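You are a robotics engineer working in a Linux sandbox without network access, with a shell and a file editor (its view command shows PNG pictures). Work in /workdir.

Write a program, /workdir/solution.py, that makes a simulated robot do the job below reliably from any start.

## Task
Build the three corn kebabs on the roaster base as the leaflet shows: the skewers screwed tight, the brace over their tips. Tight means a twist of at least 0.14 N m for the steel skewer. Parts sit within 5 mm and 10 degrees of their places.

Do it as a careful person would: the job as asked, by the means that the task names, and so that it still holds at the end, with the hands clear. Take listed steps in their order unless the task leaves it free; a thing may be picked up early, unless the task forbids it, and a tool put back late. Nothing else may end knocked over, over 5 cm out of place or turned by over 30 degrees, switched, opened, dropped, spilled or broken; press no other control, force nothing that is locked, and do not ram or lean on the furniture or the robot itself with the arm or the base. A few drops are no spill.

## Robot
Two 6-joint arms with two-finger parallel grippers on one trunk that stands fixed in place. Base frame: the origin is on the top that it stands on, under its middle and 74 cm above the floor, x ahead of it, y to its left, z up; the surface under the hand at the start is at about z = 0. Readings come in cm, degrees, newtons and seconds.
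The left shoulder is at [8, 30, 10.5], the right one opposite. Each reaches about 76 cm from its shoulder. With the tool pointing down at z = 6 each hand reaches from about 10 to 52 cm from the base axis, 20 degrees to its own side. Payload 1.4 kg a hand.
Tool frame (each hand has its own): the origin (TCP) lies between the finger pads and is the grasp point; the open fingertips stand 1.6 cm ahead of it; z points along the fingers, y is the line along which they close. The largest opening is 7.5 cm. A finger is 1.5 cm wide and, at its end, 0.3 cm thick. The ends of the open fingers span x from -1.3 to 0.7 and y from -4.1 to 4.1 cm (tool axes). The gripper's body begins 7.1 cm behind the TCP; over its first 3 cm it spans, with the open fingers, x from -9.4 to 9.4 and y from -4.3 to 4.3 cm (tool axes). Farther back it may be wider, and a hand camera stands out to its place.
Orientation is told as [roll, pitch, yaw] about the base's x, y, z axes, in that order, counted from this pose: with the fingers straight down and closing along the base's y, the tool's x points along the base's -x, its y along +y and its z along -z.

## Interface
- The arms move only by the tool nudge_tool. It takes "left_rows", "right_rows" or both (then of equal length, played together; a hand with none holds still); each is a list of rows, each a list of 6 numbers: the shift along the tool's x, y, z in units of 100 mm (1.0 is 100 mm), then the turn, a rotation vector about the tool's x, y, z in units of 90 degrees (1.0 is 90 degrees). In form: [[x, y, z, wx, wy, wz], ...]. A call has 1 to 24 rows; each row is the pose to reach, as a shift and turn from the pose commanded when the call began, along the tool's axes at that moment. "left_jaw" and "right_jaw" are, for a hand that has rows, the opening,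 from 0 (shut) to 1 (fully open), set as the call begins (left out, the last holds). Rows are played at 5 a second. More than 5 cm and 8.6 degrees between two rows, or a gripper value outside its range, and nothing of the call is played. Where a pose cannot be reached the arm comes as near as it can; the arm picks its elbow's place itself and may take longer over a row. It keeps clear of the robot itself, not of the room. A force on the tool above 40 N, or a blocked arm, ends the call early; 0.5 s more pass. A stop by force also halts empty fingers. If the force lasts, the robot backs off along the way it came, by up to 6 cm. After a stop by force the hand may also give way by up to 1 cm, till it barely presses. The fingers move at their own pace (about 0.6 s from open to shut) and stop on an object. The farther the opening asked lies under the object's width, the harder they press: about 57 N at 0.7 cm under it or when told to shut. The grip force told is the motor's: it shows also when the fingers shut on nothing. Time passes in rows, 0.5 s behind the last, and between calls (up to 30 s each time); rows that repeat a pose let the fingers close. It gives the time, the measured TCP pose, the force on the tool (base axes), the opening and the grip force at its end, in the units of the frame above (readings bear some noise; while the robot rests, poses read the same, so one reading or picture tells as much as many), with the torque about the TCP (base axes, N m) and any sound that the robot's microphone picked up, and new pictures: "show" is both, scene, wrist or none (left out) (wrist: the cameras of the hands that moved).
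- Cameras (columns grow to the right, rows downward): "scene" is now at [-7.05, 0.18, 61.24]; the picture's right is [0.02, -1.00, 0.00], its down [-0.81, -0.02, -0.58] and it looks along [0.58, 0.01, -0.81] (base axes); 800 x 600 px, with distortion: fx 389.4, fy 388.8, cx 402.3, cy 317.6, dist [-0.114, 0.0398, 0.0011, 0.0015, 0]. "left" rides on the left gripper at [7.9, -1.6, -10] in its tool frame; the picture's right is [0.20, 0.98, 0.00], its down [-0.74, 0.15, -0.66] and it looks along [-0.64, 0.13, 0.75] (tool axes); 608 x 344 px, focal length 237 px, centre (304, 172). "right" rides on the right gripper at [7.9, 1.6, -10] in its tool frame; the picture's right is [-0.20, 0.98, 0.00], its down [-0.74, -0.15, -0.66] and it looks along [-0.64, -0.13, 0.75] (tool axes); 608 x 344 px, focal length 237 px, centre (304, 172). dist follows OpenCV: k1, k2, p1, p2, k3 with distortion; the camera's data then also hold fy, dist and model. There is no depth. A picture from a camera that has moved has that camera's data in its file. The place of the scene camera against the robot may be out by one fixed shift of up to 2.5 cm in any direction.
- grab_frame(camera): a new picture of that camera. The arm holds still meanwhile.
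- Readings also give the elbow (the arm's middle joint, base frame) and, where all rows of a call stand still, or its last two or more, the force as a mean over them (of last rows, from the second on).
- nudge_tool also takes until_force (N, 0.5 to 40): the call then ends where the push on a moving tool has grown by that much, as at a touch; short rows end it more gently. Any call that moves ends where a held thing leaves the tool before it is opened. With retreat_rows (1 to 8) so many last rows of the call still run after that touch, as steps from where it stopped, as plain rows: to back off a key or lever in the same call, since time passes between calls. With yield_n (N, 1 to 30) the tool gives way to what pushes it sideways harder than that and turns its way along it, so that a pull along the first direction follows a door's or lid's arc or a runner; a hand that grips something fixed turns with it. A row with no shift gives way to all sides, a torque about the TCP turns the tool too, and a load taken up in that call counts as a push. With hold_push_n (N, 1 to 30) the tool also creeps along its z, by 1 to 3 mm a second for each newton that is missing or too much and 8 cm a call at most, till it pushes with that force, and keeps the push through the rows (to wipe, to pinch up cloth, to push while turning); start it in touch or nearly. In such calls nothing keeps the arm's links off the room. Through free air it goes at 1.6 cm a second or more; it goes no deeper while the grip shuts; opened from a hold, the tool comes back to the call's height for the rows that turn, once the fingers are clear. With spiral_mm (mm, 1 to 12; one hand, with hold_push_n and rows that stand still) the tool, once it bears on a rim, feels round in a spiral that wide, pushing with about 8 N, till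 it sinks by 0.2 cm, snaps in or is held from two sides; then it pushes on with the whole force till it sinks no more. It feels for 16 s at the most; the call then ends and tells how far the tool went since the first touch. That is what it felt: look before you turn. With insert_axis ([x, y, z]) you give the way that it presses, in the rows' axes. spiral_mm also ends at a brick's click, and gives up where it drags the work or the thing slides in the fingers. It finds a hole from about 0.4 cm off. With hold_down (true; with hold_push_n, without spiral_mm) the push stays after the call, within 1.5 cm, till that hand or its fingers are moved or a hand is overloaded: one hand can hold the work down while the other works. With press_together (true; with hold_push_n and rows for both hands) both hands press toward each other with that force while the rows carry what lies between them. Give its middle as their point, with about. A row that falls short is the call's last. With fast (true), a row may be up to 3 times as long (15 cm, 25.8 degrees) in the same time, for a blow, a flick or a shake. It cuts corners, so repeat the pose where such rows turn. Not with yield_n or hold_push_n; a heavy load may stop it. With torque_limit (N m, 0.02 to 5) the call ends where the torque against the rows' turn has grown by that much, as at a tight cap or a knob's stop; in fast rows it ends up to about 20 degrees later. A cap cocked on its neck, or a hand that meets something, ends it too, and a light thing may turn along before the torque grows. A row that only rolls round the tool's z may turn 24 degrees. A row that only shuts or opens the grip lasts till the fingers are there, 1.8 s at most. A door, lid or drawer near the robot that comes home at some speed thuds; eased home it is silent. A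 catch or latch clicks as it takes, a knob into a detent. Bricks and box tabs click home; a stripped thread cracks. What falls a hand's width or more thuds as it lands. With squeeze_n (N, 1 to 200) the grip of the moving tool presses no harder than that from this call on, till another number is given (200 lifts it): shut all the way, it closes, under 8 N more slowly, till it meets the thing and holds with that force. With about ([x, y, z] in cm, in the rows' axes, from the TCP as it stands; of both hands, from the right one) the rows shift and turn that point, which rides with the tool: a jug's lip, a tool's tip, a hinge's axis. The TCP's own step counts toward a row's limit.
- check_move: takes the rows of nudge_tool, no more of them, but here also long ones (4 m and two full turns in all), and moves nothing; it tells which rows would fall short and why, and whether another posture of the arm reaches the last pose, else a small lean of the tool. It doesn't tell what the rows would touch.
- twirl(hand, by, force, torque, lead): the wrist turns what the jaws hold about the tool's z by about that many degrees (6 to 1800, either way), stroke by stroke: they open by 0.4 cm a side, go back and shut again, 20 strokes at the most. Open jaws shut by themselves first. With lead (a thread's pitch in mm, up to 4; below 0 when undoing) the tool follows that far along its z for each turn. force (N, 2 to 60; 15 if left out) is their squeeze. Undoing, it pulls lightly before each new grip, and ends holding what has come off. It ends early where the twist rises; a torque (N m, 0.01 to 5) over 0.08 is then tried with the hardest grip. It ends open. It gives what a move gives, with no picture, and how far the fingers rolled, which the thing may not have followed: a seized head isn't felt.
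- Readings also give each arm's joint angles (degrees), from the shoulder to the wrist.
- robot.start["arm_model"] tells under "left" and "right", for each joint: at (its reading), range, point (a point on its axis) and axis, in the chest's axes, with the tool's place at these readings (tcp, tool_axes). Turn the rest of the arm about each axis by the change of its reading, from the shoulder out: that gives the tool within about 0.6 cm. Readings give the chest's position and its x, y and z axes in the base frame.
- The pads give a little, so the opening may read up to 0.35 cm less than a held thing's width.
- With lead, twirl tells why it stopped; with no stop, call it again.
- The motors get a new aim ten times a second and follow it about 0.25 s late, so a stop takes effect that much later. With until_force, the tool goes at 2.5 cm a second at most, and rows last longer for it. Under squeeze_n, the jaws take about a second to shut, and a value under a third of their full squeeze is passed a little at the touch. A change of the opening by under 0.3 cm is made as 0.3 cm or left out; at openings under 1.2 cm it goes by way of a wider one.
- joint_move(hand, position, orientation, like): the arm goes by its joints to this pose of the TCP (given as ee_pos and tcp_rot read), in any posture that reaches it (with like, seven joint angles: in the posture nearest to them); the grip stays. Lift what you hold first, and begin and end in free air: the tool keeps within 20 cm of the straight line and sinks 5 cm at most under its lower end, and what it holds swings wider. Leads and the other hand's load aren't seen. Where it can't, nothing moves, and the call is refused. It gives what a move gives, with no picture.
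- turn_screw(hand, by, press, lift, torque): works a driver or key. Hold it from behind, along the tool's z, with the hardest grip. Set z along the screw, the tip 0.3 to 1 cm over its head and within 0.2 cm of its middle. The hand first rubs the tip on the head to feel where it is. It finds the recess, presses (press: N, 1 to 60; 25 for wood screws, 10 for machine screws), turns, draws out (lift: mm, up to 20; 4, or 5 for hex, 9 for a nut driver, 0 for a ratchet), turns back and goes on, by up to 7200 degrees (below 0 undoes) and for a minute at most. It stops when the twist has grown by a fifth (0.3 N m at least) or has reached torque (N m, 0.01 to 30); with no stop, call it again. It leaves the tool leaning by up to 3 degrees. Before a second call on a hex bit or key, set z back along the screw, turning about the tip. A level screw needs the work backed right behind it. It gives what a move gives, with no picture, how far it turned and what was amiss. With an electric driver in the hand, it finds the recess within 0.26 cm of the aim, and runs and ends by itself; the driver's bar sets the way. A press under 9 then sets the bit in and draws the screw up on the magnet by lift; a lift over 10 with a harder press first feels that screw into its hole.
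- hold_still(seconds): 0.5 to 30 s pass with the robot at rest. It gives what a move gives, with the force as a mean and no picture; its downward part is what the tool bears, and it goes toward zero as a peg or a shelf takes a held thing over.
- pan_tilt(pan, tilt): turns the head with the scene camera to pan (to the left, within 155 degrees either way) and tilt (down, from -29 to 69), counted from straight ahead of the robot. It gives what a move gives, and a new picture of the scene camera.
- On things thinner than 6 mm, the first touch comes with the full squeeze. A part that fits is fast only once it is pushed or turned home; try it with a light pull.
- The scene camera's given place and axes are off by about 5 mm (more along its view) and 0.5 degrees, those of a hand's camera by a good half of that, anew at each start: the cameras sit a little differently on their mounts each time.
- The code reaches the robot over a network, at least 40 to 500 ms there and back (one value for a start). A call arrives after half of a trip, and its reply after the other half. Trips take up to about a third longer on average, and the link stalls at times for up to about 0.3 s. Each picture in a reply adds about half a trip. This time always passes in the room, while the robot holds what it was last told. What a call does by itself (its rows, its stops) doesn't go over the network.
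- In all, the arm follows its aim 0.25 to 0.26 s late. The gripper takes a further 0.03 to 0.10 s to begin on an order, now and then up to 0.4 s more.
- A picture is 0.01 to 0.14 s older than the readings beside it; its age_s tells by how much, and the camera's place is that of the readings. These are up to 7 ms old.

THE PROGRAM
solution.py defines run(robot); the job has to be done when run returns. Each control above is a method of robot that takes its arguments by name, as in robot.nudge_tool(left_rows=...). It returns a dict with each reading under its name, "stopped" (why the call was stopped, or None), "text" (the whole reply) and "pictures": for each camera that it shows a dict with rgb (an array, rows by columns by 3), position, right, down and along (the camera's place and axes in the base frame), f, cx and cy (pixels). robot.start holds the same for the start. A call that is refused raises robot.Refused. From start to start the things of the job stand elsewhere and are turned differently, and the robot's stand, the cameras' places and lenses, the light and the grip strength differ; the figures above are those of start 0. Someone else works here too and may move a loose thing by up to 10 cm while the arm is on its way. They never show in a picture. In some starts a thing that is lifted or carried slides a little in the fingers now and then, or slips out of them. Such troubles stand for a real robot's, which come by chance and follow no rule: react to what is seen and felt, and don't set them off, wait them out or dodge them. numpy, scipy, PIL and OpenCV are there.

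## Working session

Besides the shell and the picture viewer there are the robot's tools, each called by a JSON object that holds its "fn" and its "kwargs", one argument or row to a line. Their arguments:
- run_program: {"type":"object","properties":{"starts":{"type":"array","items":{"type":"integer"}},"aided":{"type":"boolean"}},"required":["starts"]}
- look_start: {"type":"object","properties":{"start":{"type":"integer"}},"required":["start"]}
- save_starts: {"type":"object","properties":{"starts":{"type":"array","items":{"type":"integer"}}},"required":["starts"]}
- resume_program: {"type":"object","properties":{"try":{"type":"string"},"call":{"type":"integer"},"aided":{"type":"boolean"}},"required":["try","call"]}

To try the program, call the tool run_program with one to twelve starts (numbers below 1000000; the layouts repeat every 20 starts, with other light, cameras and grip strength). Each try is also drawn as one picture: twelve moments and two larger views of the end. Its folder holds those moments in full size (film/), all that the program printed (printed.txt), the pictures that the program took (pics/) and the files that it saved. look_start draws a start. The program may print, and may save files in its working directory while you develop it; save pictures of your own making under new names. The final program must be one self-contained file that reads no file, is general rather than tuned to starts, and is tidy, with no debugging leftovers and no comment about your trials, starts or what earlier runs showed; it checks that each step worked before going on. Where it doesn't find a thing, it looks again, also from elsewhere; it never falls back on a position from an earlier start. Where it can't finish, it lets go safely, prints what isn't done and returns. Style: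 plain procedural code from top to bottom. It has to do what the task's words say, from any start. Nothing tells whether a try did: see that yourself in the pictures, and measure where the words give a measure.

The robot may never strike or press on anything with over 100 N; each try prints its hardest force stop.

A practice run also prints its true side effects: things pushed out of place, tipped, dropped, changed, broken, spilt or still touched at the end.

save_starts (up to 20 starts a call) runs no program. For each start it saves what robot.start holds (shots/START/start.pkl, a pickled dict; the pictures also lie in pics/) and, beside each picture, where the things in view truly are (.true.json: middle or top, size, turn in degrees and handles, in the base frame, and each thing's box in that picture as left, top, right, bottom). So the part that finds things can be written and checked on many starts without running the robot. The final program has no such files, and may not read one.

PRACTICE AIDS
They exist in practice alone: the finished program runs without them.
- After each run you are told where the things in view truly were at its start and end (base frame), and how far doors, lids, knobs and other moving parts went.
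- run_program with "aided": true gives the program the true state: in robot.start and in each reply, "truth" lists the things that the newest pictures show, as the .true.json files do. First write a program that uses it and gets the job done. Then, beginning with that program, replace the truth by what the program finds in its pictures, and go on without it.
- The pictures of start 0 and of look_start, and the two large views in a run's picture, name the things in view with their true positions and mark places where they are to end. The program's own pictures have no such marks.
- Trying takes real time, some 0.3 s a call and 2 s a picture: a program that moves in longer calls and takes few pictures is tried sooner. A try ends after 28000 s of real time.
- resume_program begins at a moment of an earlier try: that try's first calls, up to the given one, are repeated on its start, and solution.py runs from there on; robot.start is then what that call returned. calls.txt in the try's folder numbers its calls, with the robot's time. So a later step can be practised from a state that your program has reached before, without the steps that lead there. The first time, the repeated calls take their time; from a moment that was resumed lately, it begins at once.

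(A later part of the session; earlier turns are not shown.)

```bash
cd /workdir; cat src/d_move.py src/e_shapes.py src/f_find.py
```

```text
# ---------------------------------------------------------------- moving

JOINT_LAG = np.array([0.15, 0.33, 0.42, 0.33, 0.3, 0.3])  # how far friction keeps a joint behind its command


class Trouble(Exception):
    """A step did not work."""


def told_pose(hand):
    axes = Rotation.from_euler("xyz", S.reply[hand + "_tcp_rot"], degrees=True).as_matrix() @ TOOL_DOWN
    return np.array(S.reply[hand + "_ee_pos"]), axes


def joints(hand):
    return inverse(hand, *told_pose(hand))


def pose(hand):
    return true_pose(hand, joints(hand))


def opening(hand):
    return S.reply[hand + "_width"]


def force(hand):
    return np.array(S.reply[hand + "_ft_force"])


def torque(hand):
    return np.array(S.reply[hand + "_wrist_torque"])


def play(hand, path, jaw=None, **options):
    """One call through these joint angles. Tells why it was stopped, if it was."""
    point, axes = forward(hand, S.command[hand])
    poses = [forward(hand, q) for q in path]
    options[hand + "_rows"] = [np.r_[axes.T @ (p - point) / 10, turn_of(axes.T @ a) / 90].tolist() for p, a in poses]
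    if jaw is not None:
        options[hand + "_jaw"] = float(np.clip(jaw / FULL_OPEN, 0, 1))
    S.reply = S.robot.nudge_tool(**options)
    lost = S.reply["stopped"] or norm(poses[-1][0] - told_pose(hand)[0]) > 3
    S.command[hand] = joints(hand) if lost else path[-1]
    if lost:
        S.goal[hand] = joints(hand)
    return S.reply["stopped"]


def pace(hand, path, step):
    """A path of joint angles cut anew into rows of even length that ease in and out."""
    poses = [forward(hand, q) for q in path]
    lengths = [max(norm(b[0] - a[0]) / step, norm(turn_of(a[1].T @ b[1])) / min(8, 4 * step), 1e-6)
               for a, b in zip(poses, poses[1:])]
    done = np.r_[0, np.cumsum(lengths)]
    weights = np.r_[0.5, np.ones(max(int(np.ceil(done[-1] - 1.25)), 0)), 0.5, 0.25] if done[-1] > 0.3 else np.ones(1)
    stops = np.cumsum(weights) / weights.sum() * done[-1]
    return np.array([np.interp(stops, done, column) for column in np.array(path).T]).T


def follow(hand, path, step=3.5, jaw=None, **options):
    """Takes the hand along a path of joint angles that begins at its last goal, leading each joint by its lag."""
    lead, before, rows = S.command[hand] - S.goal[hand], S.goal[hand], []
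    for q in pace(hand, [before] + list(path), step):
        lead = lead + (np.sign(q - before) * JOINT_LAG - lead) * np.minimum(abs(q - before) / 0.4, 1)
        rows, before = rows + [q + lead], q
    S.goal[hand] = np.array(path[-1])
    for first in range(0, len(rows), 24):
        stopped = play(hand, rows[first:first + 24], jaw, **options)
        if stopped:
            return stopped
    return None


def line(hand, start, end):
    """The joint angles along a straight way between two poses."""
    swing = turn_of(start[1].T @ end[1])
    count = int(max(norm(end[0] - start[0]) / 1.5, norm(swing) / 5)) + 1
    return [joints_for(hand, start[0] + (end[0] - start[0]) * k / count, start[1] @ turn(swing * k / count))
            for k in range(1, count + 1)]


def goal(hand):
    return true_pose(hand, S.goal[hand])


def move(hand, point, axes=None, **options):
    """Takes the tool along a straight line to a pose."""
    start = goal(hand)
    path = line(hand, start, (np.array(point, float), start[1] if axes is None else axes))
    if min(joint_room(q) for q in path) < 0:
        raise Trouble(f"the {hand} hand does not reach {np.round(point)}")
    return follow(hand, path, **options)


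def settle(hand, within, ahead=np.zeros(3)):
    """Works against the joints' friction until the point ahead of the TCP is at its goal; height counts less."""
    for _ in range(6):
        (point, axes), (wanted, wanted_axes) = pose(hand), goal(hand)
        if norm((point + axes @ ahead - wanted - wanted_axes @ ahead) * [1, 1, 0.4]) < within:
            return
        error, lag = S.goal[hand] - joints(hand), S.command[hand] - joints(hand)
        lead = np.sign(error) * np.clip(lag * np.sign(error), 0.6 * JOINT_LAG, 1.2)
        play(hand, [S.goal[hand] + np.where(abs(error) < 0.4 * JOINT_LAG, lag, lead)])


def anchor(hand):
    """Rows count from the commanded pose, which no reading tells; this sets it."""
    point, axes = forward(hand, S.goal[hand])
    angles = Rotation.from_matrix(axes @ TOOL_DOWN.T).as_euler("xyz", degrees=True)
    S.reply = S.robot.joint_move(hand=hand, position=point.tolist(), orientation=angles.tolist(),
                                 like=list(S.reply[hand + "_joint angles"]))
    S.command[hand] = S.goal[hand]


def grip(hand, width, squeeze=200, rows=4):
    play(hand, [S.command[hand]] * rows, width, squeeze_n=squeeze)
    return opening(hand)


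def look(name):
    picture = S.robot.grab_frame(camera=name)["pictures"][name]
    return make_view(name, picture, {hand: (joints(hand), opening(hand)) for hand in HANDS})


def begin(robot):
    S.robot, S.reply = robot, robot.start
    S.fault = {"left": USUAL_FAULT.copy(), "right": USUAL_FAULT.copy(), "scene": np.zeros(6)}
    S.command = {hand: joints(hand) for hand in HANDS}
    S.goal = dict(S.command)
    S.held = {hand: None for hand in HANDS}
    S.loose, S.built, S.boards, S.fixed = [], [], [], NOTHING
    S.base, S.skewers, S.chance = None, [None] * 3, np.random.default_rng(0)

# ---------------------------------------------------------------- the parts' shapes
# A part's place is six numbers: the middle of its underside, its lean toward x and y, and its yaw.

BOARD = 1.2
BASE_RADIUS, RIM_TOP, STUD_CIRCLE, BOSS_TOP, STUD_TOP = 9.95, 1.8, 5.2, 1.27, 2.25
SKEWER, NUT_RADIUS, NUT_HEIGHT, ROD = 13.5, 1.27, 1.95, 0.23
PLATE, KNOB_RADIUS, KNOB_LOW, KNOB_TOP = 0.35, 1.2, 2.3, 4.0
ROUNDS = {"corn": (2.3, 2.2), "zucchini": (1.92, 1.8), "sausage": (1.53, 2.0)}  # radius and height
HOLE = 0.32
LAYERS = ("corn", "zucchini", "sausage", "corn")


def axes_of(x):
    return turn([-x[4], x[3], 0]) @ about(2, x[5])


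def axis_of(x):
    angle = np.hypot(x[3], x[4]) / 180
    return np.array([*np.radians(x[3:5]) * np.sinc(angle), np.cos(np.pi * angle)])


def place_of(point, axes):
    x = np.r_[point, unit(axes[:2, 2]) * np.degrees(np.arccos(np.clip(axes[2, 2], -1, 1))), 0]
    return np.r_[x[:5], bearing(axes_of(x).T @ axes[:, 0])]


def arc(radius, first=-180, last=165, count=24):
    return radius * np.array([heading(angle) for angle in np.linspace(first, last, count)])


def cylinder(foot, axis, radius, height, eye, bevel=0.0):
    return [rim(foot + axis * height, axis, radius - bevel, eye, "far"), rim(foot, axis, radius - bevel, eye, "near"),
            *flanks(foot, axis, radius, 0.2, height - 0.2, eye, 4)]


def rod_shape(x, view, low=NUT_HEIGHT + 1.2):
    axis = axis_of(x)
    across, taper = unit(np.cross(axis, view.eye - x[:3])), np.linspace(0.15, 0.9, 4)[:, None]
    tip = [x[:3] + axis * (SKEWER - 0.8 + 0.8 * taper) + side * across * (ROD - 0.15 * taper) for side in (1, -1)]
    return flanks(x[:3], axis, ROD, low, SKEWER - 1, view.eye, 16) + tip


def skewer_shape(x, view):
    top = rim(x[:3] + NUT_HEIGHT * axis_of(x), axis_of(x), NUT_RADIUS - 0.08, view.eye, "near")
    return cylinder(x[:3], axis_of(x), NUT_RADIUS, NUT_HEIGHT, view.eye) + [top] + rod_shape(x, view)


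def studs(x):
    return np.array([x[:3] + STUD_CIRCLE * heading(x[5] + 120 * k) for k in range(3)])


def base_shape(x, view):
    top, eye = x[:3] + RIM_TOP * UP, view.eye
    curves = [rim(top, UP, BASE_RADIUS, eye, "far", 40), rim(top, UP, 9.5, eye, "all", 30)]
    for foot, skewer in zip(studs(x), S.skewers):
        if skewer is None:
            curves += [rim(foot + BOSS_TOP * UP, UP, 1.4, eye, "all", 12), rim(foot + 0.5 * UP, UP, 1.4, eye, "near", 10),
                       rim(foot + STUD_TOP * UP, UP, 0.3, eye, "far", 6), *flanks(foot, UP, 0.3, 1.5, 2.1, eye, 3)]
        else:
            curves += rod_shape(np.r_[foot + BOSS_TOP * UP, 0, 0, 0], view, min(skewer.stack + 0.5, 11.5))
    return curves


def round_shape(kind):
    radius, height = ROUNDS[kind]

    def shape(x, view):
        foot, axis = x[:3], axis_of(x)
        if (view.eye - foot) @ axis < height / 2:
            foot, axis = foot + height * axis, -axis
        face = foot + height * axis
        curves = cylinder(foot, axis, radius, height, view.eye, 0.15 if kind == "corn" else 0)
        curves.append(rim(face, axis, HOLE, view.eye, "all", 10))
        return curves if kind == "corn" else curves + [rim(face, axis, radius - 0.04, view.eye, "near")]
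    return shape


BRACE_ARM = [arc(1.05, -135, 135, 12) + [STUD_CIRCLE, 0, 0], arc(0.4, -180, 150, 12) + [STUD_CIRCLE, 0, 0],
             np.linspace([1.9, 0.6, 0], [4.1, 0.6, 0], 6), np.linspace([1.9, -0.6, 0], [4.1, -0.6, 0], 6)]
BRACE_PLATE = [curve @ about(2, 120 * k) + PLATE * UP for k in range(3) for curve in BRACE_ARM]


def brace_shape(x, view):
    axes = axes_of(x)
    knob = flanks(x[:3], axes[:, 2], KNOB_RADIUS, KNOB_LOW + 0.2, KNOB_TOP - 0.5, view.eye)
    return [x[:3] + curve @ axes.T for curve in BRACE_PLATE] + knob


SHAPES = {"skewer": skewer_shape, "brace": brace_shape, **{kind: round_shape(kind) for kind in ROUNDS}}

# ---------------------------------------------------------------- finding the parts

def on_table(points):
    return (points[..., 0] > 5) & (points[..., 0] < 65) & (abs(points[..., 1]) < 72)


def dark_dots(view):
    """The pixels of dark dots as big as a round's hole, with bright all round them."""
    if not hasattr(view, "dots"):
        bright = view.image.max(2).astype(np.float32)
        soft = cv2.GaussianBlur(bright, (0, 0), 1.0 if view.name == "scene" else 1.6)
        low = (soft == cv2.erode(soft, np.ones((5, 5)))) & (bright < 0.7 * cv2.dilate(bright, np.ones((13, 13))) - 5)
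        pixels = np.argwhere(low & (view.free > 0))[:, ::-1].astype(float)
        places = at_height(view, pixels, 2.5)
        pixels, places = pixels[on_table(places)], places[on_table(places)]
        star = np.multiply.outer(np.linspace(0.35, 0.9, 6), [heading(a)[:2] for a in range(0, 360, 30)])
        scale = view.f / ((places - view.eye) @ view.axes[:, 2])
        view.dots = pixels
        if len(pixels):
            around = sample(bright, pixels[:, None, None] + scale[:, None, None, None] * star).max(1).min(1)
            view.dots = pixels[sample(bright, pixels) < 0.68 * around - 5]
    return view.dots


def hole_places(views):
    """Where dark dots of the pictures meet at the height of a round, best first."""
    heights = np.arange(0.3, 4.4, 0.1)
    views = [view for view in views if len(dark_dots(view))]
    if not views:
        return np.zeros((0, 3))
    points = np.vstack([np.stack([at_height(view, view.dots, z) for z in heights], 1) for view in views])
    votes = -0.05 * abs(heights - 2.7)
    for view in views:
        gaps = KDTree(view.dots).query(project(view, points), distance_upper_bound=8)[0]
        votes = votes + np.exp(-0.5 * (gaps / 1.3) ** 2) * (0.5 if view.name == "scene" else 1)
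    return peaks(points[np.arange(len(points)), votes.argmax(1)], votes.max(1), 1.2, 1.6, 50)


def peaks(points, scores, apart, least, most):
    """The best points, each some way from the better ones."""
    found = []
    while len(found) < most and scores.max() > least:
        found.append(points[scores.argmax()])
        scores = np.where(np.linalg.norm(points - found[-1], axis=1) < apart, -np.inf, scores)
    return found


def best_turn(views, pivot, curves, turns):
    """With which of the turns about a pivot these curves best lie along edges, and how well."""
    points, tangents = np.vstack(curves), np.vstack([np.gradient(curve, axis=0) for curve in curves])
    points, tangents = pivot + points @ turns.transpose(0, 2, 1), tangents @ turns.transpose(0, 2, 1)
    scores = lie_along(views, points, tangents, 1.3)
    return turns[scores.argmax()], scores.max()


def has_colour(kind, rgb):
    """Whether these colours are those of the side of such a round."""
    red, green = np.moveaxis(np.log((rgb[..., :2] + 5) / (rgb[..., 1:] + 5)), -1, 0)
    glare = rgb[..., 1] > 235
    if kind == "corn":
        return (red > 0.05 - 0.1 * glare) & (red < 0.36) & (green > 0.5 + 0.5 * red - 0.25 * glare)
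    return (red < 0.06) & (green > 0.35) & ~glare if kind == "zucchini" else red > 0.38


def colour_places(views, kind):
    """Where most pictures show the colour of such a round."""
    points = lattice((30, 0.6), (72, 0.6), 0) + [35, 0, 1.7]
    votes, seen = np.zeros(len(points)), np.zeros(len(points))
    for view in views:
        coloured = cv2.blur(has_colour(kind, view.image + np.float32(0)).astype(np.float32), (7, 7))
        visible = shows(view, points)
        votes, seen = votes + visible * sample(coloured, project(view, points)), seen + visible
    return peaks(points, votes / (seen + 1), 3, 0.3, 12)


def coloured(kind, views, curves):
    """The share of a curve in each picture that has the colour of such a round."""
    hits = np.concatenate([has_colour(kind, sample(view.image, project(view, curve)))[shows(view, curve)]
                           for view, curve in zip(views, curves)])
    return hits.sum() / (len(hits) + 1)


def likeness(views, kind, x, share):
    """Above 1 if a shape that was fitted with this share of edges truly is such a part."""
    if kind not in ROUNDS:
        return share / 0.5
    (radius, height), axis = ROUNDS[kind], axis_of(x)
    centre = x[:3] + axis * height / 2
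    side = coloured(kind, views, [rim(centre, axis, radius, view.eye, "near")[3:-3] for view in views])
    around = coloured(kind, views, [rim(centre, unit(view.eye - centre), radius + 1.3, view.eye) for view in views])
    S.col = side - around  #dev
    return min(share / 0.55, (side - around) / 0.3)


def part_at(views, kind, x):
    """Fits a part to the pictures, beginning at the place x."""
    spread = [0.3] * 3 + {"skewer": [2, 2, 0], "brace": [5, 5, 5]}.get(kind, [8, 8, 0])
    x, share = fit(views, SHAPES[kind], x, spread, (3, 2, 1.5, 1.5))
    part = SimpleNamespace(kind=kind, x=x, share=share, likeness=likeness(views, kind, x, share))
    part.col = getattr(S, "col", 0)  #dev
    return part


def middle(part):
    return part.x[:3] + axis_of(part.x) * (ROUNDS[part.kind][1] / 2 if part.kind in ROUNDS else 1)


def underside(part):
    radius, height = ROUNDS.get(part.kind, (0, 0))
    axis = axis_of(part.x)
    return part.x[2] + min(0, height * axis[2]) - radius * norm(axis[:2])


def level(part):
    """A round that leans by less than a board's edge would make it lean lies flat."""
    if part.kind in ROUNDS and norm(part.x[3:5]) < 11:
        part.x = np.r_[middle(part) - ROUNDS[part.kind][1] / 2 * UP, 0, 0, 0]
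    return part


def add_best(parts, guesses):
    """Adds the best of the guesses, if it is good, rests on the table or a board, and nothing else lies there."""
    guesses = [guess for guess in guesses if guess.likeness > 1 and -0.6 < underside(guess) < BOARD + 0.5]
    if guesses:
        best = max(guesses, key=lambda guess: guess.share)
        if all(norm(middle(best) - middle(part)) > 2.5 for part in parts):
            parts.append(level(best))


def find_rounds(views, holes, parts):
    """Most rounds show their hole; those that do not are found by their colour."""
    turns = np.array([axes_of(x) for x in lattice(0, 0, 0, (40, 8), (40, 8), 0)])
    for hole in holes:
        near, guesses = nearest_views(views, hole, 6), []
        for kind, (radius, height) in ROUNDS.items():
            axes, score = best_turn(near, hole, [arc(min(radius, 2.15))], turns)
            if score > 0.2:
                guesses.append(part_at(near, kind, place_of(hole - height * axes[:, 2], axes)))
        add_best(parts, guesses)
    offsets = lattice((1.5, 0.25), (1.5, 0.25), (0.75, 0.25), 0, 0, 0)
    leans = np.c_[np.zeros((23, 3)), np.vstack([np.zeros(3), arc(28, 0, 324, 10), arc(90, 0, 165, 12)])]
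    for kind, (radius, height) in ROUNDS.items():
        for point in colour_places(views, kind) if count(parts, kind) < 3 * LAYERS.count(kind) else []:
            if all(norm(point - middle(part)) > 3.2 for part in parts):
                near = nearest_views(views, point, 6)
                tries = [search(near, SHAPES[kind], x + np.r_[point - axis_of(x) * height / 2, 0, 0, 0], offsets)
                         for x in leans]
                add_best(parts, [part_at(near, kind, max(tries, key=lambda found: found[1])[0])])


def find_brace(views, holes, parts):
    """Any hole that is not a round's may be one of the brace's three."""
    turns = np.array([axes_of(x) for x in lattice(0, 0, 0, (16, 8), (16, 8), (178, 4))])
    curves, guesses = [curve - [STUD_CIRCLE, 0, PLATE] for curve in BRACE_PLATE], []
    for hole in [hole for hole in holes if all(norm(hole - middle(part)) > 2 for part in parts)][:16]:
        axes, score = best_turn(nearest_views(views, hole, 6), hole, curves, turns)
        if score > 0.12:
            x = place_of(hole - axes @ [STUD_CIRCLE, 0, PLATE], axes)
            guesses.append(part_at(nearest_views(views, x[:3]), "brace", x))
    add_best(parts, guesses)


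def find_skewers(views, parts):
    """Skewers that stand show as upright lines in all pictures."""
    feet = lattice((30, 0.3), (66, 0.3), 0) + [35, 0, 0]
    votes, seen = np.zeros(len(feet)), np.zeros(len(feet))
    for view in views:
        visible = shows(view, feet + 5 * UP)
        if visible.any():
            votes[visible] += lie_along([view], feet[visible, None] + np.outer([4.5, 7, 9.5, 12], UP), UP, 2)
        seen += visible
    for foot in peaks(feet, votes / (seen + 3), 2, 0.12, 10):
        near = nearest_views(views, foot + 4 * UP)
        x, _ = search(near, rod_shape, np.r_[foot, 0, 0, 0], lattice((0.5, 0.1), (0.5, 0.1), 0, 0, 0, 0))
        add_best(parts, [part_at(near, "skewer", np.r_[x[:2], height, 0, 0, 0]) for height in (0, BOARD)])


def count(parts, kind):
    return sum(part.kind == kind for part in parts)


def find_parts(views):
    parts, holes = [], hole_places(views)
    find_skewers(views, parts)
    find_rounds(views, holes, parts)
    find_brace(views, holes, parts)
    return parts


def find_base(views):
    """The big dark dish, or None."""
    middles, ring = lattice((22, 0.8), (36, 0.8), 0) + [36, 0, RIM_TOP], arc(9.7)
    scores = lie_along(views, middles[:, None] + ring, np.cross(UP, ring), 2.5)
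    guesses = []
    for point in peaks(middles, scores, 4, 0, 3):
        near = nearest_views(views, point, 10)
        x, _ = search(near, lambda x, view: base_shape(x, view)[:2], np.r_[point[:2], np.zeros(4)],
                      lattice((0.8, 0.1), (0.8, 0.1), 0, 0, 0, 0))
        bosses = [arc(1.4) + [STUD_CIRCLE, 0, BOSS_TOP]]
        axes, _ = best_turn(near, x[:3], [bosses[0] @ about(2, 120 * k) for k in range(3)],
                            np.array([about(2, yaw) for yaw in range(-60, 60, 2)]))
        guesses.append(fit(near, base_shape, place_of(x[:3], axes), [0.3, 0.3, 0.1, 0, 0, 3]))
    x, share = max(guesses, key=lambda guess: guess[1], default=(None, 0))
    S.share = [g[1] for g in guesses]  #dev
    return x if share > 0.3 else None


def find_leaflet(views):
    """Balls that fill the leaflet, which is the steep plane on which most of the spots above the table lie."""
    spots, chance = S.spots[S.spots[:, 2] > 2], np.random.default_rng(0)
    corners = spots[chance.integers(len(spots), size=(500, 3))]
    normals = unit(np.cross(corners[:, 1] - corners[:, 0], corners[:, 2] - corners[:, 0]))
    on_plane = abs(np.einsum("nij,nj->ni", spots - corners[:, :1], normals)) < 0.3
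    spots = spots[on_plane[(on_plane.sum(1) * (abs(abs(normals[:, 2]) - 0.4) < 0.35)).argmax()]]
    normal = np.linalg.svd(spots - spots.mean(0), full_matrices=False)[2][2]
    normal *= np.sign(normal[2])
    across = unit(np.cross(UP, normal))
    slope, spread = np.cross(normal, across), (spots - spots.mean(0)) @ across
    foot = spots.mean(0) - slope * spots[:, 2].mean() / slope[2] + across * (spread.min() + spread.max()) / 2

    def sides(x, view):
        return [foot + (x[0] + side) * across + np.linspace(2 * slope, 28 * slope, 20) for side in (21, -21)]

    x, share = search(views, sides, [0], lattice((5, 0.1)), 1.5)
    S.leaf = x, share, foot + x * across + 15.3 * slope  #dev
    grid = lattice((20, 2), (16, 2), 0) + [x[0], 16, -1.4]
    return balls(foot + grid @ [across, slope, normal], 2.0)


def find_board(views, side):
    """The middle, yaw and half sides of the cutting board on this side of the base."""
    sizes = np.array([13.0, 12.0])
    corners = np.array([[1, 1], [-1, 1], [-1, -1], [1, -1], [1, 1]])

    def shape(x, view=None):
        points = np.c_[corners * x[3:5], np.zeros(5)] @ about(2, x[2]).T + [x[0], x[1], BOARD]
        return [np.linspace(a, b, 18)[1:-1] for a, b in zip(points, points[1:])]

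    middles = lattice((12, 1), (12, 1), 0) + S.base[:3] + [0, 27 * side, 0]
    near, scores = nearest_views(views, middles.mean(0), 10), []
    for yaw in range(-20, 21, 4):
        curves = shape(np.r_[0, 0, yaw, sizes])
        tangents = np.vstack([np.gradient(curve, axis=0) for curve in curves])
        scores.append(lie_along(near, middles[:, None] + np.vstack(curves), tangents, 4))
    yaw, best = np.unravel_index(np.argmax(scores), np.shape(scores))
    x, _ = search(near, shape, np.r_[middles[best, :2], 4 * yaw - 20, sizes], lattice(*[(1, 0.5)] * 2, (3, 1), *[(1, 0.5)] * 2), 2.5)
    x, share = fit(near, shape, x, [0.5, 0.5, 2, 0.3, 0.3], (6, 4, 3, 2))
    S.share = share  #dev
    return x


def map_table(views):
    """Finds all that stands on the table."""
    S.base, S.loose = find_base(views), find_parts(views)
    if S.base is None:
        raise Trouble("the roaster base is not found")
    S.boards = [find_board(views, side) for side in (1, -1)]
    known = np.vstack([find_leaflet([view for view in views if view.name == "scene"])] + [balls(part.x[:3], 0.7) for part in S.loose if part.kind == "skewer"])
    spots = S.spots[S.spots[:, 2] > 1.7]
    explained = np.vstack([known, base_balls()] + [balls_of(part) for part in S.loose])
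    spots = spots[(cdist(spots, explained[:, :3]) - explained[:, 3]).min(1) > 2]
    S.fixed = np.vstack([known, balls(spots[(cdist(spots, spots) < 4).sum(1) > 3], 1.8)])
```

```bash
cd /workdir; cat src/g_room.py src/h_survey.py src/i_plan.py; cat w/devlog.py w/build.py w/rp.py w/pic.py
```

```text
# ---------------------------------------------------------------- keeping clear of things

def balls(points, radius):
    """Obstacles are balls: rows of a middle and a radius."""
    points = np.reshape(points, (-1, 3))
    return np.c_[points, np.full(len(points), radius)]


NOTHING = np.zeros((0, 4))
PART_BALLS = {
    "skewer": np.vstack([balls(0.95 * UP, 1.4), balls(np.linspace(2.4 * UP, 13.3 * UP, 22), 0.25)]),
    "brace": np.vstack([balls(np.vstack(BRACE_PLATE)[::3] - 0.15 * UP, 0.2), balls(UP, 0.9), balls(3.1 * UP, 1.3)]),
    **{kind: np.vstack([balls(arc(radius - 0.5, 0, 330, 12) + z * UP, 0.5) for z in (0.5, height - 0.5)]
                       + [balls(height / 2 * UP, height / 2)]) for kind, (radius, height) in ROUNDS.items()}}
ROBOT_BALLS = np.vstack([balls(np.linspace([6, y, 2], [6, y, 12], 4), 4.5) for y in (30, -30)]
                        + [balls(np.linspace([-1, 0, 2], [-6, 0, 60], 16), 5)])
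BODY_CORNERS = np.vstack([part.points for part in BODY_PARTS])
FINGER_EDGES = np.vstack([np.linspace(part.points[:4], part.points[4:8], 6).reshape(-1, 3) for part in FINGER_PARTS])
JOINT_LEVERS = np.array([0.7, 0.7, 0.55, 0.4, 0.3, 0.2])  # cm for a degree


def balls_of(part):
    own = PART_BALLS[part.kind]
    return np.c_[part.x[:3] + own[:, :3] @ axes_of(part.x).T, own[:, 3]]


def base_balls():
    if S.base is None:
        return NOTHING
    return np.vstack([balls(arc(9.5, 0, 354, 60) + S.base[:3] + 1.2 * UP, 0.65), balls(studs(S.base) + 0.5 * UP, 1.4)])


def obstacles(hand, *without):
    """All that this hand could hit while the other one rests, but for the given parts."""
    other = HANDS[1 - HANDS.index(hand)]
    knots, (point, axes) = linkage(other, stance(other, *REST))[0], true_pose(other, stance(other, *REST))
    arm = [balls(np.linspace(knots[:-1], knots[1:], 5), 6), balls(point + (BODY_CORNERS * mirror(other)) @ axes.T, 3)]
    parts = [balls_of(part) for part in S.loose + S.built if not any(part is thing for thing in without)]
    return np.vstack([ROBOT_BALLS, S.fixed, base_balls()] + arm + parts)


def above_ground(points):
    """How far points are from the table and the boards."""
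    gaps = points[:, 2]
    for x in S.boards:
        outside = abs((points - [x[0], x[1], 0]) @ about(2, x[2]))[:, :2] - x[3:5]
        gaps = np.minimum(gaps, np.maximum(outside.max(1), points[:, 2] - BOARD))
    return gaps


def hull_gap(hull, points, radii):
    return ((points @ hull.equations[:, :3].T + hull.equations[:, 3]).max(1) - radii).min()


def clearance(hand, q, width, room, load=NOTHING):
    """How much more than the least safe gap the arm and its load (balls in tool axes) keep from everything."""
    if joint_room(q) < 0.5:
        return -np.inf
    knots, (point, axes) = linkage(hand, q)[0], true_pose(hand, q)
    limbs = balls(np.vstack([np.linspace(knots[1], knots[2], 5), knots[3]]), 4.5)
    cargo = np.c_[point + load[:, :3] @ axes.T, load[:, 3]]
    spheres = np.vstack([limbs, cargo])
    gaps = [(cdist(spheres[:, :3], room[:, :3]) - spheres[:, 3:] - room[:, 3]).min(),
            (above_ground(spheres[:, :3]) - spheres[:, 3]).min()]
    near = np.vstack([room[cdist(room[:, :3], [point - 7 * axes[:, 2]])[:, 0] < 20],
                      balls(np.linspace(knots[0], knots[1], 5), 3.5)])
    local = (near[:, :3] - point) @ axes * mirror(hand)
    folded = np.c_[local[:, 0], abs(local[:, 1]) - width / 2, local[:, 2]]
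    gaps += [hull_gap(part, local, near[:, 3]) - 0.5 for part in BODY_PARTS]
    gaps += [hull_gap(part, folded, near[:, 3]) - 0.2 for part in FINGER_PARTS]
    fingers = np.vstack([(FINGER_EDGES + [0, width / 2, 0]) * [1, side, 1] for side in (1, -1)])
    gaps += [above_ground(point + fingers @ axes.T).min() - 0.15,
             above_ground(point + (BODY_CORNERS * mirror(hand)) @ axes.T).min() - 0.5]
    return min(gaps)


def between(start, end):
    count = int(norm((end - start) * JOINT_LEVERS) / 1.5) + 2
    return np.linspace(start, end, count + 1)[1:]


def distance(start, end):
    return norm((end - start) * JOINT_LEVERS)


def sprout(hand, tree, target):
    """A chain of the tree made longer by a random posture: close by, or high above the way to the target."""
    if S.chance.random() < 0.6:
        chain = tree[S.chance.integers(len(tree))]
        point, axes = true_pose(hand, chain[-1])
        return chain + [joints_for(hand, point + S.chance.normal(2 * UP, 3), turn(S.chance.normal(0, 10, 3)) @ axes)]
    first, last = forward(hand, tree[0][0])[0], forward(hand, target)[0]
    point = first + (last - first) * S.chance.uniform(-0.1, 0.7) + S.chance.normal(0, 4, 3)
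    point[2] = S.chance.uniform(10, 28)
    q = joints_for(hand, point, tool_axes(bearing(point - shoulder(hand)) + S.chance.uniform(-50, 50), S.chance.uniform(0, 50)))
    return min(tree, key=lambda chain: distance(chain[-1], q)) + [q]


def route(hand, start, end, width, load):
    """A short chain of postures with free ways between them; the margin may shrink only at its ends."""
    room = obstacles(hand)
    ends = [(q, clearance(hand, q, width, room, load)) for q in (start, end)]

    def free(q):
        margin = min(1.5, *(gap - 0.15 + 0.1 * distance(q, posture) for posture, gap in ends))
        return clearance(hand, q, width, room, load) > margin

    def passable(first, last):
        return free(last) and all(map(free, S.chance.permutation(between(first, last))))

    if passable(start, end):
        return [end]
    trees, found = ([[start]], [[end]]), []
    for k in range(1500):
        own, other = trees[k % 2], trees[1 - k % 2]
        chain = sprout(hand, own, other[0][0])
        if passable(*chain[-2:]):
            own.append(chain)
            partner = min(other, key=lambda rest: distance(rest[-1], chain[-1]))
            if passable(chain[-1], partner[-1]):
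                found.append(partner + chain[::-1] if k % 2 else chain + partner[::-1])
        if len(found) > 2 or found and k > 100:
            break
    if not found:
        raise Trouble(f"the {hand} hand finds no free way")
    chain = min(found, key=lambda chain: sum(map(distance, chain, chain[1:])))
    for _ in range(2):
        rest, chain = [q for a, b in zip(chain, chain[1:]) for q in ((a + b) / 2, b)], chain[:1]
        while rest:
            k = next(k for k in reversed(range(len(rest))) if k == 0 or passable(chain[-1], rest[k]))
            chain, rest = chain + [rest[k]], rest[k + 1:]
        chain.reverse()
    return chain[1:]


def load_of(part):
    """The balls of a held part in tool axes, also as they would be if it slid down in the fingers."""
    if part is None:
        return NOTHING
    own = np.vstack([PART_BALLS[part.kind], PART_BALLS[part.kind][::2] - [0, 0, 1.2, 0]])
    return np.c_[(own[:, :3] - part.grasp[0]) @ part.grasp[1], own[:, 3]]


def travel(hand, end, width=None):
    """Takes the hand, with what it holds, round all obstacles to a posture."""
    rest(HANDS[1 - HANDS.index(hand)]) if distance(end, stance(hand, *REST)) > 1 else None
    for q in route(hand, S.goal[hand], end, max(opening(hand), width or 0), load_of(S.held[hand])):
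        stopped = follow(hand, between(S.goal[hand], q), step=4 if S.held[hand] is None else 3, jaw=width)
        if stopped:
            raise Trouble(f"the {hand} hand was stopped on its way: {stopped}")


def rest(hand):
    if distance(S.goal[hand], stance(hand, *REST)) > 1:
        travel(hand, stance(hand, *REST))
        anchor(hand)

# ---------------------------------------------------------------- looking over the table

# Where a hand looks from: bearing (inward) and distance from its foot, height, yaw (inward) and pitch.
REST = (-10, 24, 20, 0, 20)
SURVEY = [(-35, 24, 16, 0, 0), (-35, 34, 20, 10, 22), (-20, 26, 17, -70, 10), (-15, 16, 12.5, 0, -15),
          (0, 23, 16.5, 0, 0), (0, 33, 20, 0, 20), (15, 37, 20.5, -40, 30), (10, 25, 17, 80, 15),
          (25, 42, 20.5, 20, 35), (30, 30, 26, -20, 30), (42, 40, 20, -25, 32), (47, 33, 18.5, 30, 18),
          (35, 25, 16, -60, 0), (50, 17, 12.5, 10, -12)]


def stance(hand, swing, distance, height, yaw, pitch):
    swing, yaw = -SIDE[hand] * swing, -SIDE[hand] * yaw
    point = shoulder(hand) * [1, 1, 0] + distance * heading(swing) + height * UP
    return joints_for(hand, point, tool_axes(swing + yaw, pitch))


def rising(hand, point, axes, height):
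    """A path straight up; the fingers swing outward as far as the wrist needs it."""
    path, outward = [], bearing(point - shoulder(hand))
    for z in np.linspace(point[2], height, int(abs(height - point[2])) + 2)[1:]:
        for _ in range(40):
            q = joints_for(hand, np.r_[point[:2], z], axes)
            if joint_room(q) > 2:
                break
            axes = turn(2 * heading(outward - 90)) @ axes
        path.append(q)
    return path


def survey():
    """Pictures from many postures of both arms, and from the head with the arms here and there."""
    for hand in HANDS:
        follow(hand, rising(hand, *goal(hand), 20), step=2.5)
        follow(hand, [stance(hand, *REST)])
        anchor(hand)
    views = [look("scene")]
    for hand in HANDS:
        for number, place in enumerate(SURVEY + [REST]):
            follow(hand, [stance(hand, *place)], step=4.5)
            views.append(look(hand))
            if number in (1, 12):
                views.append(look("scene"))
    return views

# ---------------------------------------------------------------- planning grasps
# A grasp is the tool's pose in the axes of the part. A site is where a part is to go on.

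PAD = np.array([-0.15, 0, 0.8])  # the point of the finger pads through which a part's axis runs
WIDTHS = {"skewer": 2 * ROD, "brace": 2 * KNOB_RADIUS, **{kind: 2 * radius + 0.1 for kind, (radius, _) in ROUNDS.items()}}
PLAY = 1.6  # how much wider than a part the fingers open round it
HOVER = 1.3  # how far above its site a part is lined up


def grasp_at(height, pitch, spin=0.0):
    axes = tool_axes(spin, pitch)
    return height * UP - axes @ PAD, axes


def grasp_height(kind, pitch):
    """Rounds are held as low as the fingertips allow, skewers so that the camera sees the nut."""
    cosine, sine = np.cos(np.radians(pitch)), abs(np.sin(np.radians(pitch)))
    if kind in ROUNDS:
        return 0.8 * cosine + 1.05 * sine + 0.25
    return 3.3 if kind == "brace" else float(np.clip(3.7 / max(sine, 0.1), 5.5, 8.0))


def posture(hand, point, axes, grasp):
    """The joint angles at which a part in this grasp has this pose."""
    return joints_for(hand, point + axes @ grasp[0], axes @ grasp[1])


def ease(q):
    """How comfortable a posture is."""
    return min(joint_room(q), 15) / 30 - abs(q[5]) / 200 - abs(q[4]) / 200


def way_in(hand, q, width, room):
    """A posture a little way off, from which the open hand has a straight way to this one."""
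    point, axes = true_pose(hand, q)
    back = unit(axes[:, 0] * [1, 1, 0])
    for up, aside in ((4.5, 0), (4, 3), (4, -3), (8.5, 0), (1.5, 5), (3, -7), (1.5, -7), (6, -5), (6, 5)):
        path = line(hand, (point, axes), (point + up * UP + aside * back, axes))
        if (joint_room(path[-1]) > 2 and min(clearance(hand, path[-1], w, room) for w in (0, width)) > 0.7
                and all(clearance(hand, q, width, room) > 0 for q in path)):
            return path[-1]
    return None


def picks(hand, part, pitch):
    """Yields ways to take hold of a part with the fingers at this pitch to its axis, best first."""
    room, others, options = obstacles(hand), obstacles(hand, part), []
    places = [part.x]
    if part.kind in ROUNDS and axis_of(part.x)[2] < 0.5:
        places.append(place_of(part.x[:3] + axis_of(part.x) * ROUNDS[part.kind][1], axes_of(part.x) @ about(0, 180)))
    for x, spin in product(places, range(0, 360, 10)):
        for higher, play in ((0, PLAY), (0, 1.0), (0.35, 1.0)):
            grasp = grasp_at(grasp_height(part.kind, pitch) + higher, pitch, spin)
            q, width = posture(hand, x[:3], axes_of(x), grasp), WIDTHS[part.kind] + play
            if joint_room(q) > 3 and clearance(hand, q, width, room) > 0:
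                lifted = posture(hand, x[:3] + UP, axes_of(x), grasp)
                score = min(clearance(hand, lifted, width, others), 1) + ease(q) + play / 2 - higher
                options.append(SimpleNamespace(hand=hand, part=part, x=x, grasp=grasp, q=q, width=width, score=score))
                break
    for option in sorted(options, key=lambda option: -option.score):
        if clearance(hand, posture(hand, option.x[:3] + 2.5 * UP, axes_of(option.x), option.grasp), 0, others) > 0:
            option.entry = way_in(hand, option.q, option.width, room)
            if option.entry is not None:
                yield option


def plan_mount(hand, kind, grasp, site, first=False):
    """The part's axes with which it best goes down onto a site, and how low it gets; or None."""
    room, width, best = obstacles(hand), WIDTHS[kind] + 1.2, None
    heights = np.linspace(site.top[2] + HOVER, site.seat, int(2 * (site.top[2] + HOVER - site.seat)) + 2)
    for yaw in site.yaws:
        path, gaps = [posture(hand, np.r_[site.top[:2], heights[0]], about(2, yaw), grasp)], []
        while joint_room(path[-1]) > 3 and len(gaps) < len(heights):
            gaps.append(clearance(hand, path[-1], width, room))
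            if gaps[-1] < 0:
                gaps.pop()
                break
            path.append(posture(hand, np.r_[site.top[:2], heights[min(len(gaps), len(heights) - 1)]], about(2, yaw), grasp))
        if gaps and heights[len(gaps) - 1] <= site.seat + site.slide + 0.01:
            low = heights[len(gaps) - 1]
            score = ease(path[0]) + min(gaps[0], 2) / 2 + min(np.median(gaps), 1) - 0.4 * low
            if best is None or score > best.score:
                best = SimpleNamespace(axes=about(2, yaw), low=low, score=score)
            if first:
                break
    return best


def nearer_first(point):
    return sorted(HANDS, key=lambda hand: norm(point - shoulder(hand)))


def plan_direct(part, site):
    """A pick with which the part can go straight onto the site, or None."""
    pitches = (30, 35, 25, 40, 44, 20, 50, 57, 65) if axis_of(part.x)[2] > 0.5 else (65, 58, 72)
    for pitch, hand in product(pitches, nearer_first(part.x[:3])):
        for pick in picks(hand, part, pitch):
            if plan_mount(hand, part.kind, pick.grasp, site, True):
                return pick
            if part.kind != "brace":
                break
    return None


def free_spots(part):
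    """Level places with room all round, those in front of the base first."""
    points = lattice((14, 2), (44, 2), 0) + [28, 0, 0]
    room = np.vstack([obstacles(hand, part) for hand in HANDS])
    room = room[room[:, 2] - room[:, 3] < 4]
    reach = abs(PART_BALLS[part.kind][:, :2]).max() + 1.5
    for point in sorted(points, key=lambda point: norm(point - S.base[:3] + [16, 0, 0])):
        on_board = above_ground(point + np.vstack([arc(reach), np.zeros(3)]) + 0.5 * UP) < 0
        if (on_board.all() or not on_board.any()) and (cdist([point[:2]], room[:, :2]) - room[:, 3]).min() > reach + 1.5:
            yield point + BOARD * on_board[0] * UP


def plan_put(hand, part, grasp, spot):
    """Yields places at the spot where a part in this grasp can be let go, upright or on its side."""
    room, spin = obstacles(hand, part), bearing(grasp[1][:, 1]) - 90
    outward = bearing(spot - shoulder(hand))
    for lying, swing in product((0, 90) if part.kind in ROUNDS else (0,), (0, -30, 30, -60, 60, -90, 90, 180)):
        axes = about(2, outward + swing) @ about(1, lying) @ about(2, -spin)
        x = place_of(spot + UP * (ROUNDS[part.kind][0] if lying else 0), axes)
        path = [posture(hand, x[:3] + z * UP, axes, grasp) for z in (0.1, 2, 4)]
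        if all(joint_room(q) > 3 and clearance(hand, q, WIDTHS[part.kind] + 1.2, room) > 0 for q in path):
            yield x


def plan_relay(part, site):
    """A pick, and a place to set the part down from where it can go straight onto the site; or None."""
    pitches = (20, 0, 35, -20, 10, -10, -30) if axis_of(part.x)[2] > 0.5 else (60, 75, 90)
    options = [pick for pitch, hand in product(pitches, nearer_first(part.x[:3])) for pick in islice(picks(hand, part, pitch), 1)]
    for spot in islice(free_spots(part), 0, 90, 3) if options else ():
        for pick in options[:4]:
            for x in islice(plan_put(pick.hand, part, pick.grasp, spot), 0, 5 if part.kind == "brace" or axis_of(part.x)[2] < 0.5 else 1):
                was, part.x = part.x, x
                onward = plan_direct(part, site)
                part.x = was
                if onward:
                    return pick, x
    return None


def plan_strokes(skewer, height, pitches, width, least):
    """The hand, grasp and range of yaws with the longest clockwise stroke about a skewer; or None."""
    options = []
    for hand, pitch in product(HANDS, pitches):
        room, grasp = obstacles(hand), grasp_at(height, pitch)
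        yaws = np.arange(175, -180, -5) + bearing(skewer.x[:3] - shoulder(hand))
        path = [posture(hand, skewer.x[:3], about(2, yaw), grasp) for yaw in yaws]
        free = [joint_room(q) > 3 and clearance(hand, q, width, room) > 0.15 for q in path]
        edges = np.flatnonzero(np.diff(np.r_[0, free, 0])).reshape(-1, 2)
        for first, end in edges[edges[:, 1] - edges[:, 0] > least / 5]:
            options.append(SimpleNamespace(hand=hand, grasp=grasp, yaws=yaws[first:end], path=path[first:end]))
    for option in sorted(options, key=lambda option: -len(option.yaws)):
        for option.door in np.argsort(abs(np.arange(len(option.yaws)) - len(option.yaws) / 2)):
            option.entry = way_in(option.hand, option.path[option.door], width, obstacles(option.hand))
            if option.entry is not None:
                return option
    return None


def site_for(kind, k):
    """Where a part goes on at stud k: the top, the seat's height and how far the part may slide to it by itself."""
    feet, yaws = studs(S.base), range(0, 360, 10)
    tip = (BOSS_TOP + SKEWER) * UP
    if kind == "skewer":
        return SimpleNamespace(top=feet[k] + STUD_TOP * UP, seat=feet[k][2] + BOSS_TOP, slide=0, yaws=yaws)
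    seat = S.base[2] + S.skewers[k].stack
    if kind == "brace":
        return SimpleNamespace(top=S.base[:3] + tip, seat=seat + 0.1, slide=0.7, yaws=S.base[5] + 120 * np.arange(3))
    return SimpleNamespace(top=feet[k] + tip, seat=seat + 0.3, slide=4.2, yaws=yaws)

# ---------------------------------------------------------------- dev harness
import pickle, time, os, sys, traceback
np.set_printoptions(precision=2, suppress=True, linewidth=220)
NOTES = []
def note(*a):
    NOTES.append(' '.join(str(round(x, 3) if isinstance(x, float) else x) for x in a))
    if getattr(S, 'echo', 0): print(NOTES[-1])
def _pack(r):
    r = dict(r)
    r['pictures'] = {k: dict(p, rgb=cv2.imencode('.png', p['rgb'], [cv2.IMWRITE_PNG_COMPRESSION, 1])[1]) for k, p in (r.get('pictures') or {}).items()}
    return r
def _unpack(r):
    r = dict(r)
    r['pictures'] = {k: dict(p, rgb=cv2.imdecode(p['rgb'], 1)) for k, p in (r.get('pictures') or {}).items()}
    return r
def load_log(path):
    out = []
    with open(path, 'rb') as f:
        while True:
            try: out.append(pickle.load(f))
            except EOFError: return out
def true_of(kind, x):
    T = [np.array(t['centre']) for t in S.robot.truth or [] if kind in t['name'] and ('brace' in t['name']) == (kind == 'brace')]
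    c = x[:3] + axis_of(x) * (ROUNDS[kind][1] / 2 if kind in ROUNDS else 6.75)
    return 'true-est %s' % min((t - c for t in T), key=norm) if T and kind != 'brace' else ''
def show(views, shape, p):
    if not S.robot.f: return
    os.makedirs('ov', exist_ok=True)
    for name in {v.name for v in views}:
        vs = [v for v in views if v.name == name]
        im = cv2.resize(vs[0].image[..., ::-1], None, fx=2, fy=2, interpolation=cv2.INTER_CUBIC)
        for v in vs:
            P = np.vstack(shape(p, v))
            for u, ok in zip(project(v, P), shows(v, P)):
                if abs(u).max() < 2000: cv2.circle(im, (int(round(2 * u[0] + .5)), int(round(2 * u[1] + .5))), 1, (255, 0, 255) if ok else (255, 200, 0), -1)
        if name == 'scene':
            u = (project(vs[0], S.base[:3] + 8 * UP) * 2).astype(int); im = im[max(u[1] - 230, 0):u[1] + 200, max(u[0] - 250, 0):u[0] + 250]
        cv2.imwrite('ov/%04d_%s%d.jpg' % (S.robot.n, name, len(views)), im, [cv2.IMWRITE_JPEG_QUALITY, 88])
class ReplayEnd(BaseException): pass
class Tape:
    def __init__(s, robot, replay=None, upto=0):
        s.robot, s.n, s.upto = robot, 0, upto
        s.old = load_log(replay) if replay else None
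        s.f = open('log.pkl', 'wb') if robot else None
        s.Refused = robot.Refused if robot else KeyError
        s.start = _unpack(s.old[0][2]) if s.old else robot.start
        s.truth = s.start.get('truth')
        s.put(('start', {}, _pack(s.start)))
    def put(s, e):
        if s.f: pickle.dump(e, s.f); s.f.flush()
    def __getattr__(s, name):
        def call(**kw):
            s.n += 1
            if s.old and s.n <= s.upto:
                if s.n >= len(s.old): raise ReplayEnd()
                e = s.old[s.n]
                if e[0] != name: note('!!REPLAY MISMATCH', s.n, e[0], name); raise ReplayEnd()
                r = _unpack(e[2]); s.put(e)
            else:
                if not s.robot: raise ReplayEnd()
                r = getattr(s.robot, name)(**kw); s.put((name, kw, _pack(r)))
            if r.get('truth'): s.truth = r['truth']
            if 'time' in r:
                hs = [h for h in HANDS if h + '_rows' in kw or kw.get('hand') == h]
                extra = [l for l in r['text'].split('\n') if l and not l.startswith(('time', 'left_', 'right_', 'chest', 'head', 'left joints', 'right joints', 'stopped', 'pictures'))]
                if extra or r['stopped'] or getattr(S, 'verbose', 0):
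                    note('  #%d t%.0f' % (s.n, r['time']), name, *['%s %s F%s T%s w%.2f g%.0f' % (h[0], r[h + '_ee_pos'], r[h + '_ft_force'], r[h + '_wrist_torque'], r[h + '_width'], r[h + '_gripper_force']) for h in hs], r['stopped'] or '', *extra)
            return r
        return call
_run = run
def run(robot):
    t0 = time.process_time()
    try: _run(Tape(robot, *REPLAY))
    except ReplayEnd: note('replay end')
    except Exception:
        note(traceback.format_exc()); print(traceback.format_exc()[-160:])
    finally:
        note('cpu', time.process_time() - t0)
        if robot: open('out.txt', 'w').write('\n'.join(NOTES) + '\n')
# build.py final | build.py EXP.py|main [RUN CALL]
import sys,glob,re
a=sys.argv[1:]
parts=[open(f).read() for f in sorted(glob.glob('/workdir/src/[a-y]_*.py'))]
parts.append(open('/workdir/src/z_run.py' if a[0] in('final','main') else a[0]).read())
s='\n'.join(parts)
if a[0]=='final':
    s=''.join(l for l in s.splitlines(True) if '#dev' not in l)
else:
    rp=(glob.glob('/workdir/runs/%s_*'%a[1])[0]+'/log.pkl',int(a[2])) if len(a)>1 else ()
    s+='\nREPLAY=%r\n'%(rp,)+open('/workdir/w/devlog.py').read()
compile(s,'solution.py','exec')
open('/workdir/solution.py','w').write(s)
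# exec'd helper: replay(RUN, upto) runs the run's own solution offline; returns its namespace
import glob,sys,os
def replay(name,upto=10**6,code=None):
    d=glob.glob('/workdir/runs/'+name)[0]
    src=open(code or d+'/solution.py').read()
    ns={};exec(compile(src,'solution.py','exec'),ns)
    ns['REPLAY']=(d+'/log.pkl',upto);ns['run'](None);return ns
# pic.py RUN scale cols [x0,y0,x1,y1] n n n ... : montage of logged pictures
exec(open('/workdir/w/dev.py').read())
d=glob.glob('/workdir/runs/'+sys.argv[1])[0];L=load_log(d+'/log.pkl');s=float(sys.argv[2]);ims=[];a=sys.argv[4:];c=(0,0,608,344)
if ',' in a[0]: c=eval(a.pop(0))
for n in a:
    for h,p in _unpack(L[int(n)][2])['pictures'].items():
        im=p['rgb'][c[1]:c[3],c[0]:c[2],::-1] if h!='scene' else p['rgb'][...,::-1]
        im=cv2.resize(im,(int((c[2]-c[0])*s),int((c[3]-c[1])*s)),interpolation=cv2.INTER_CUBIC);cv2.putText(im,n,(3,15),0,.6,(0,0,255),2);ims.append(im)
sheet(ims,int(sys.argv[3]))
```

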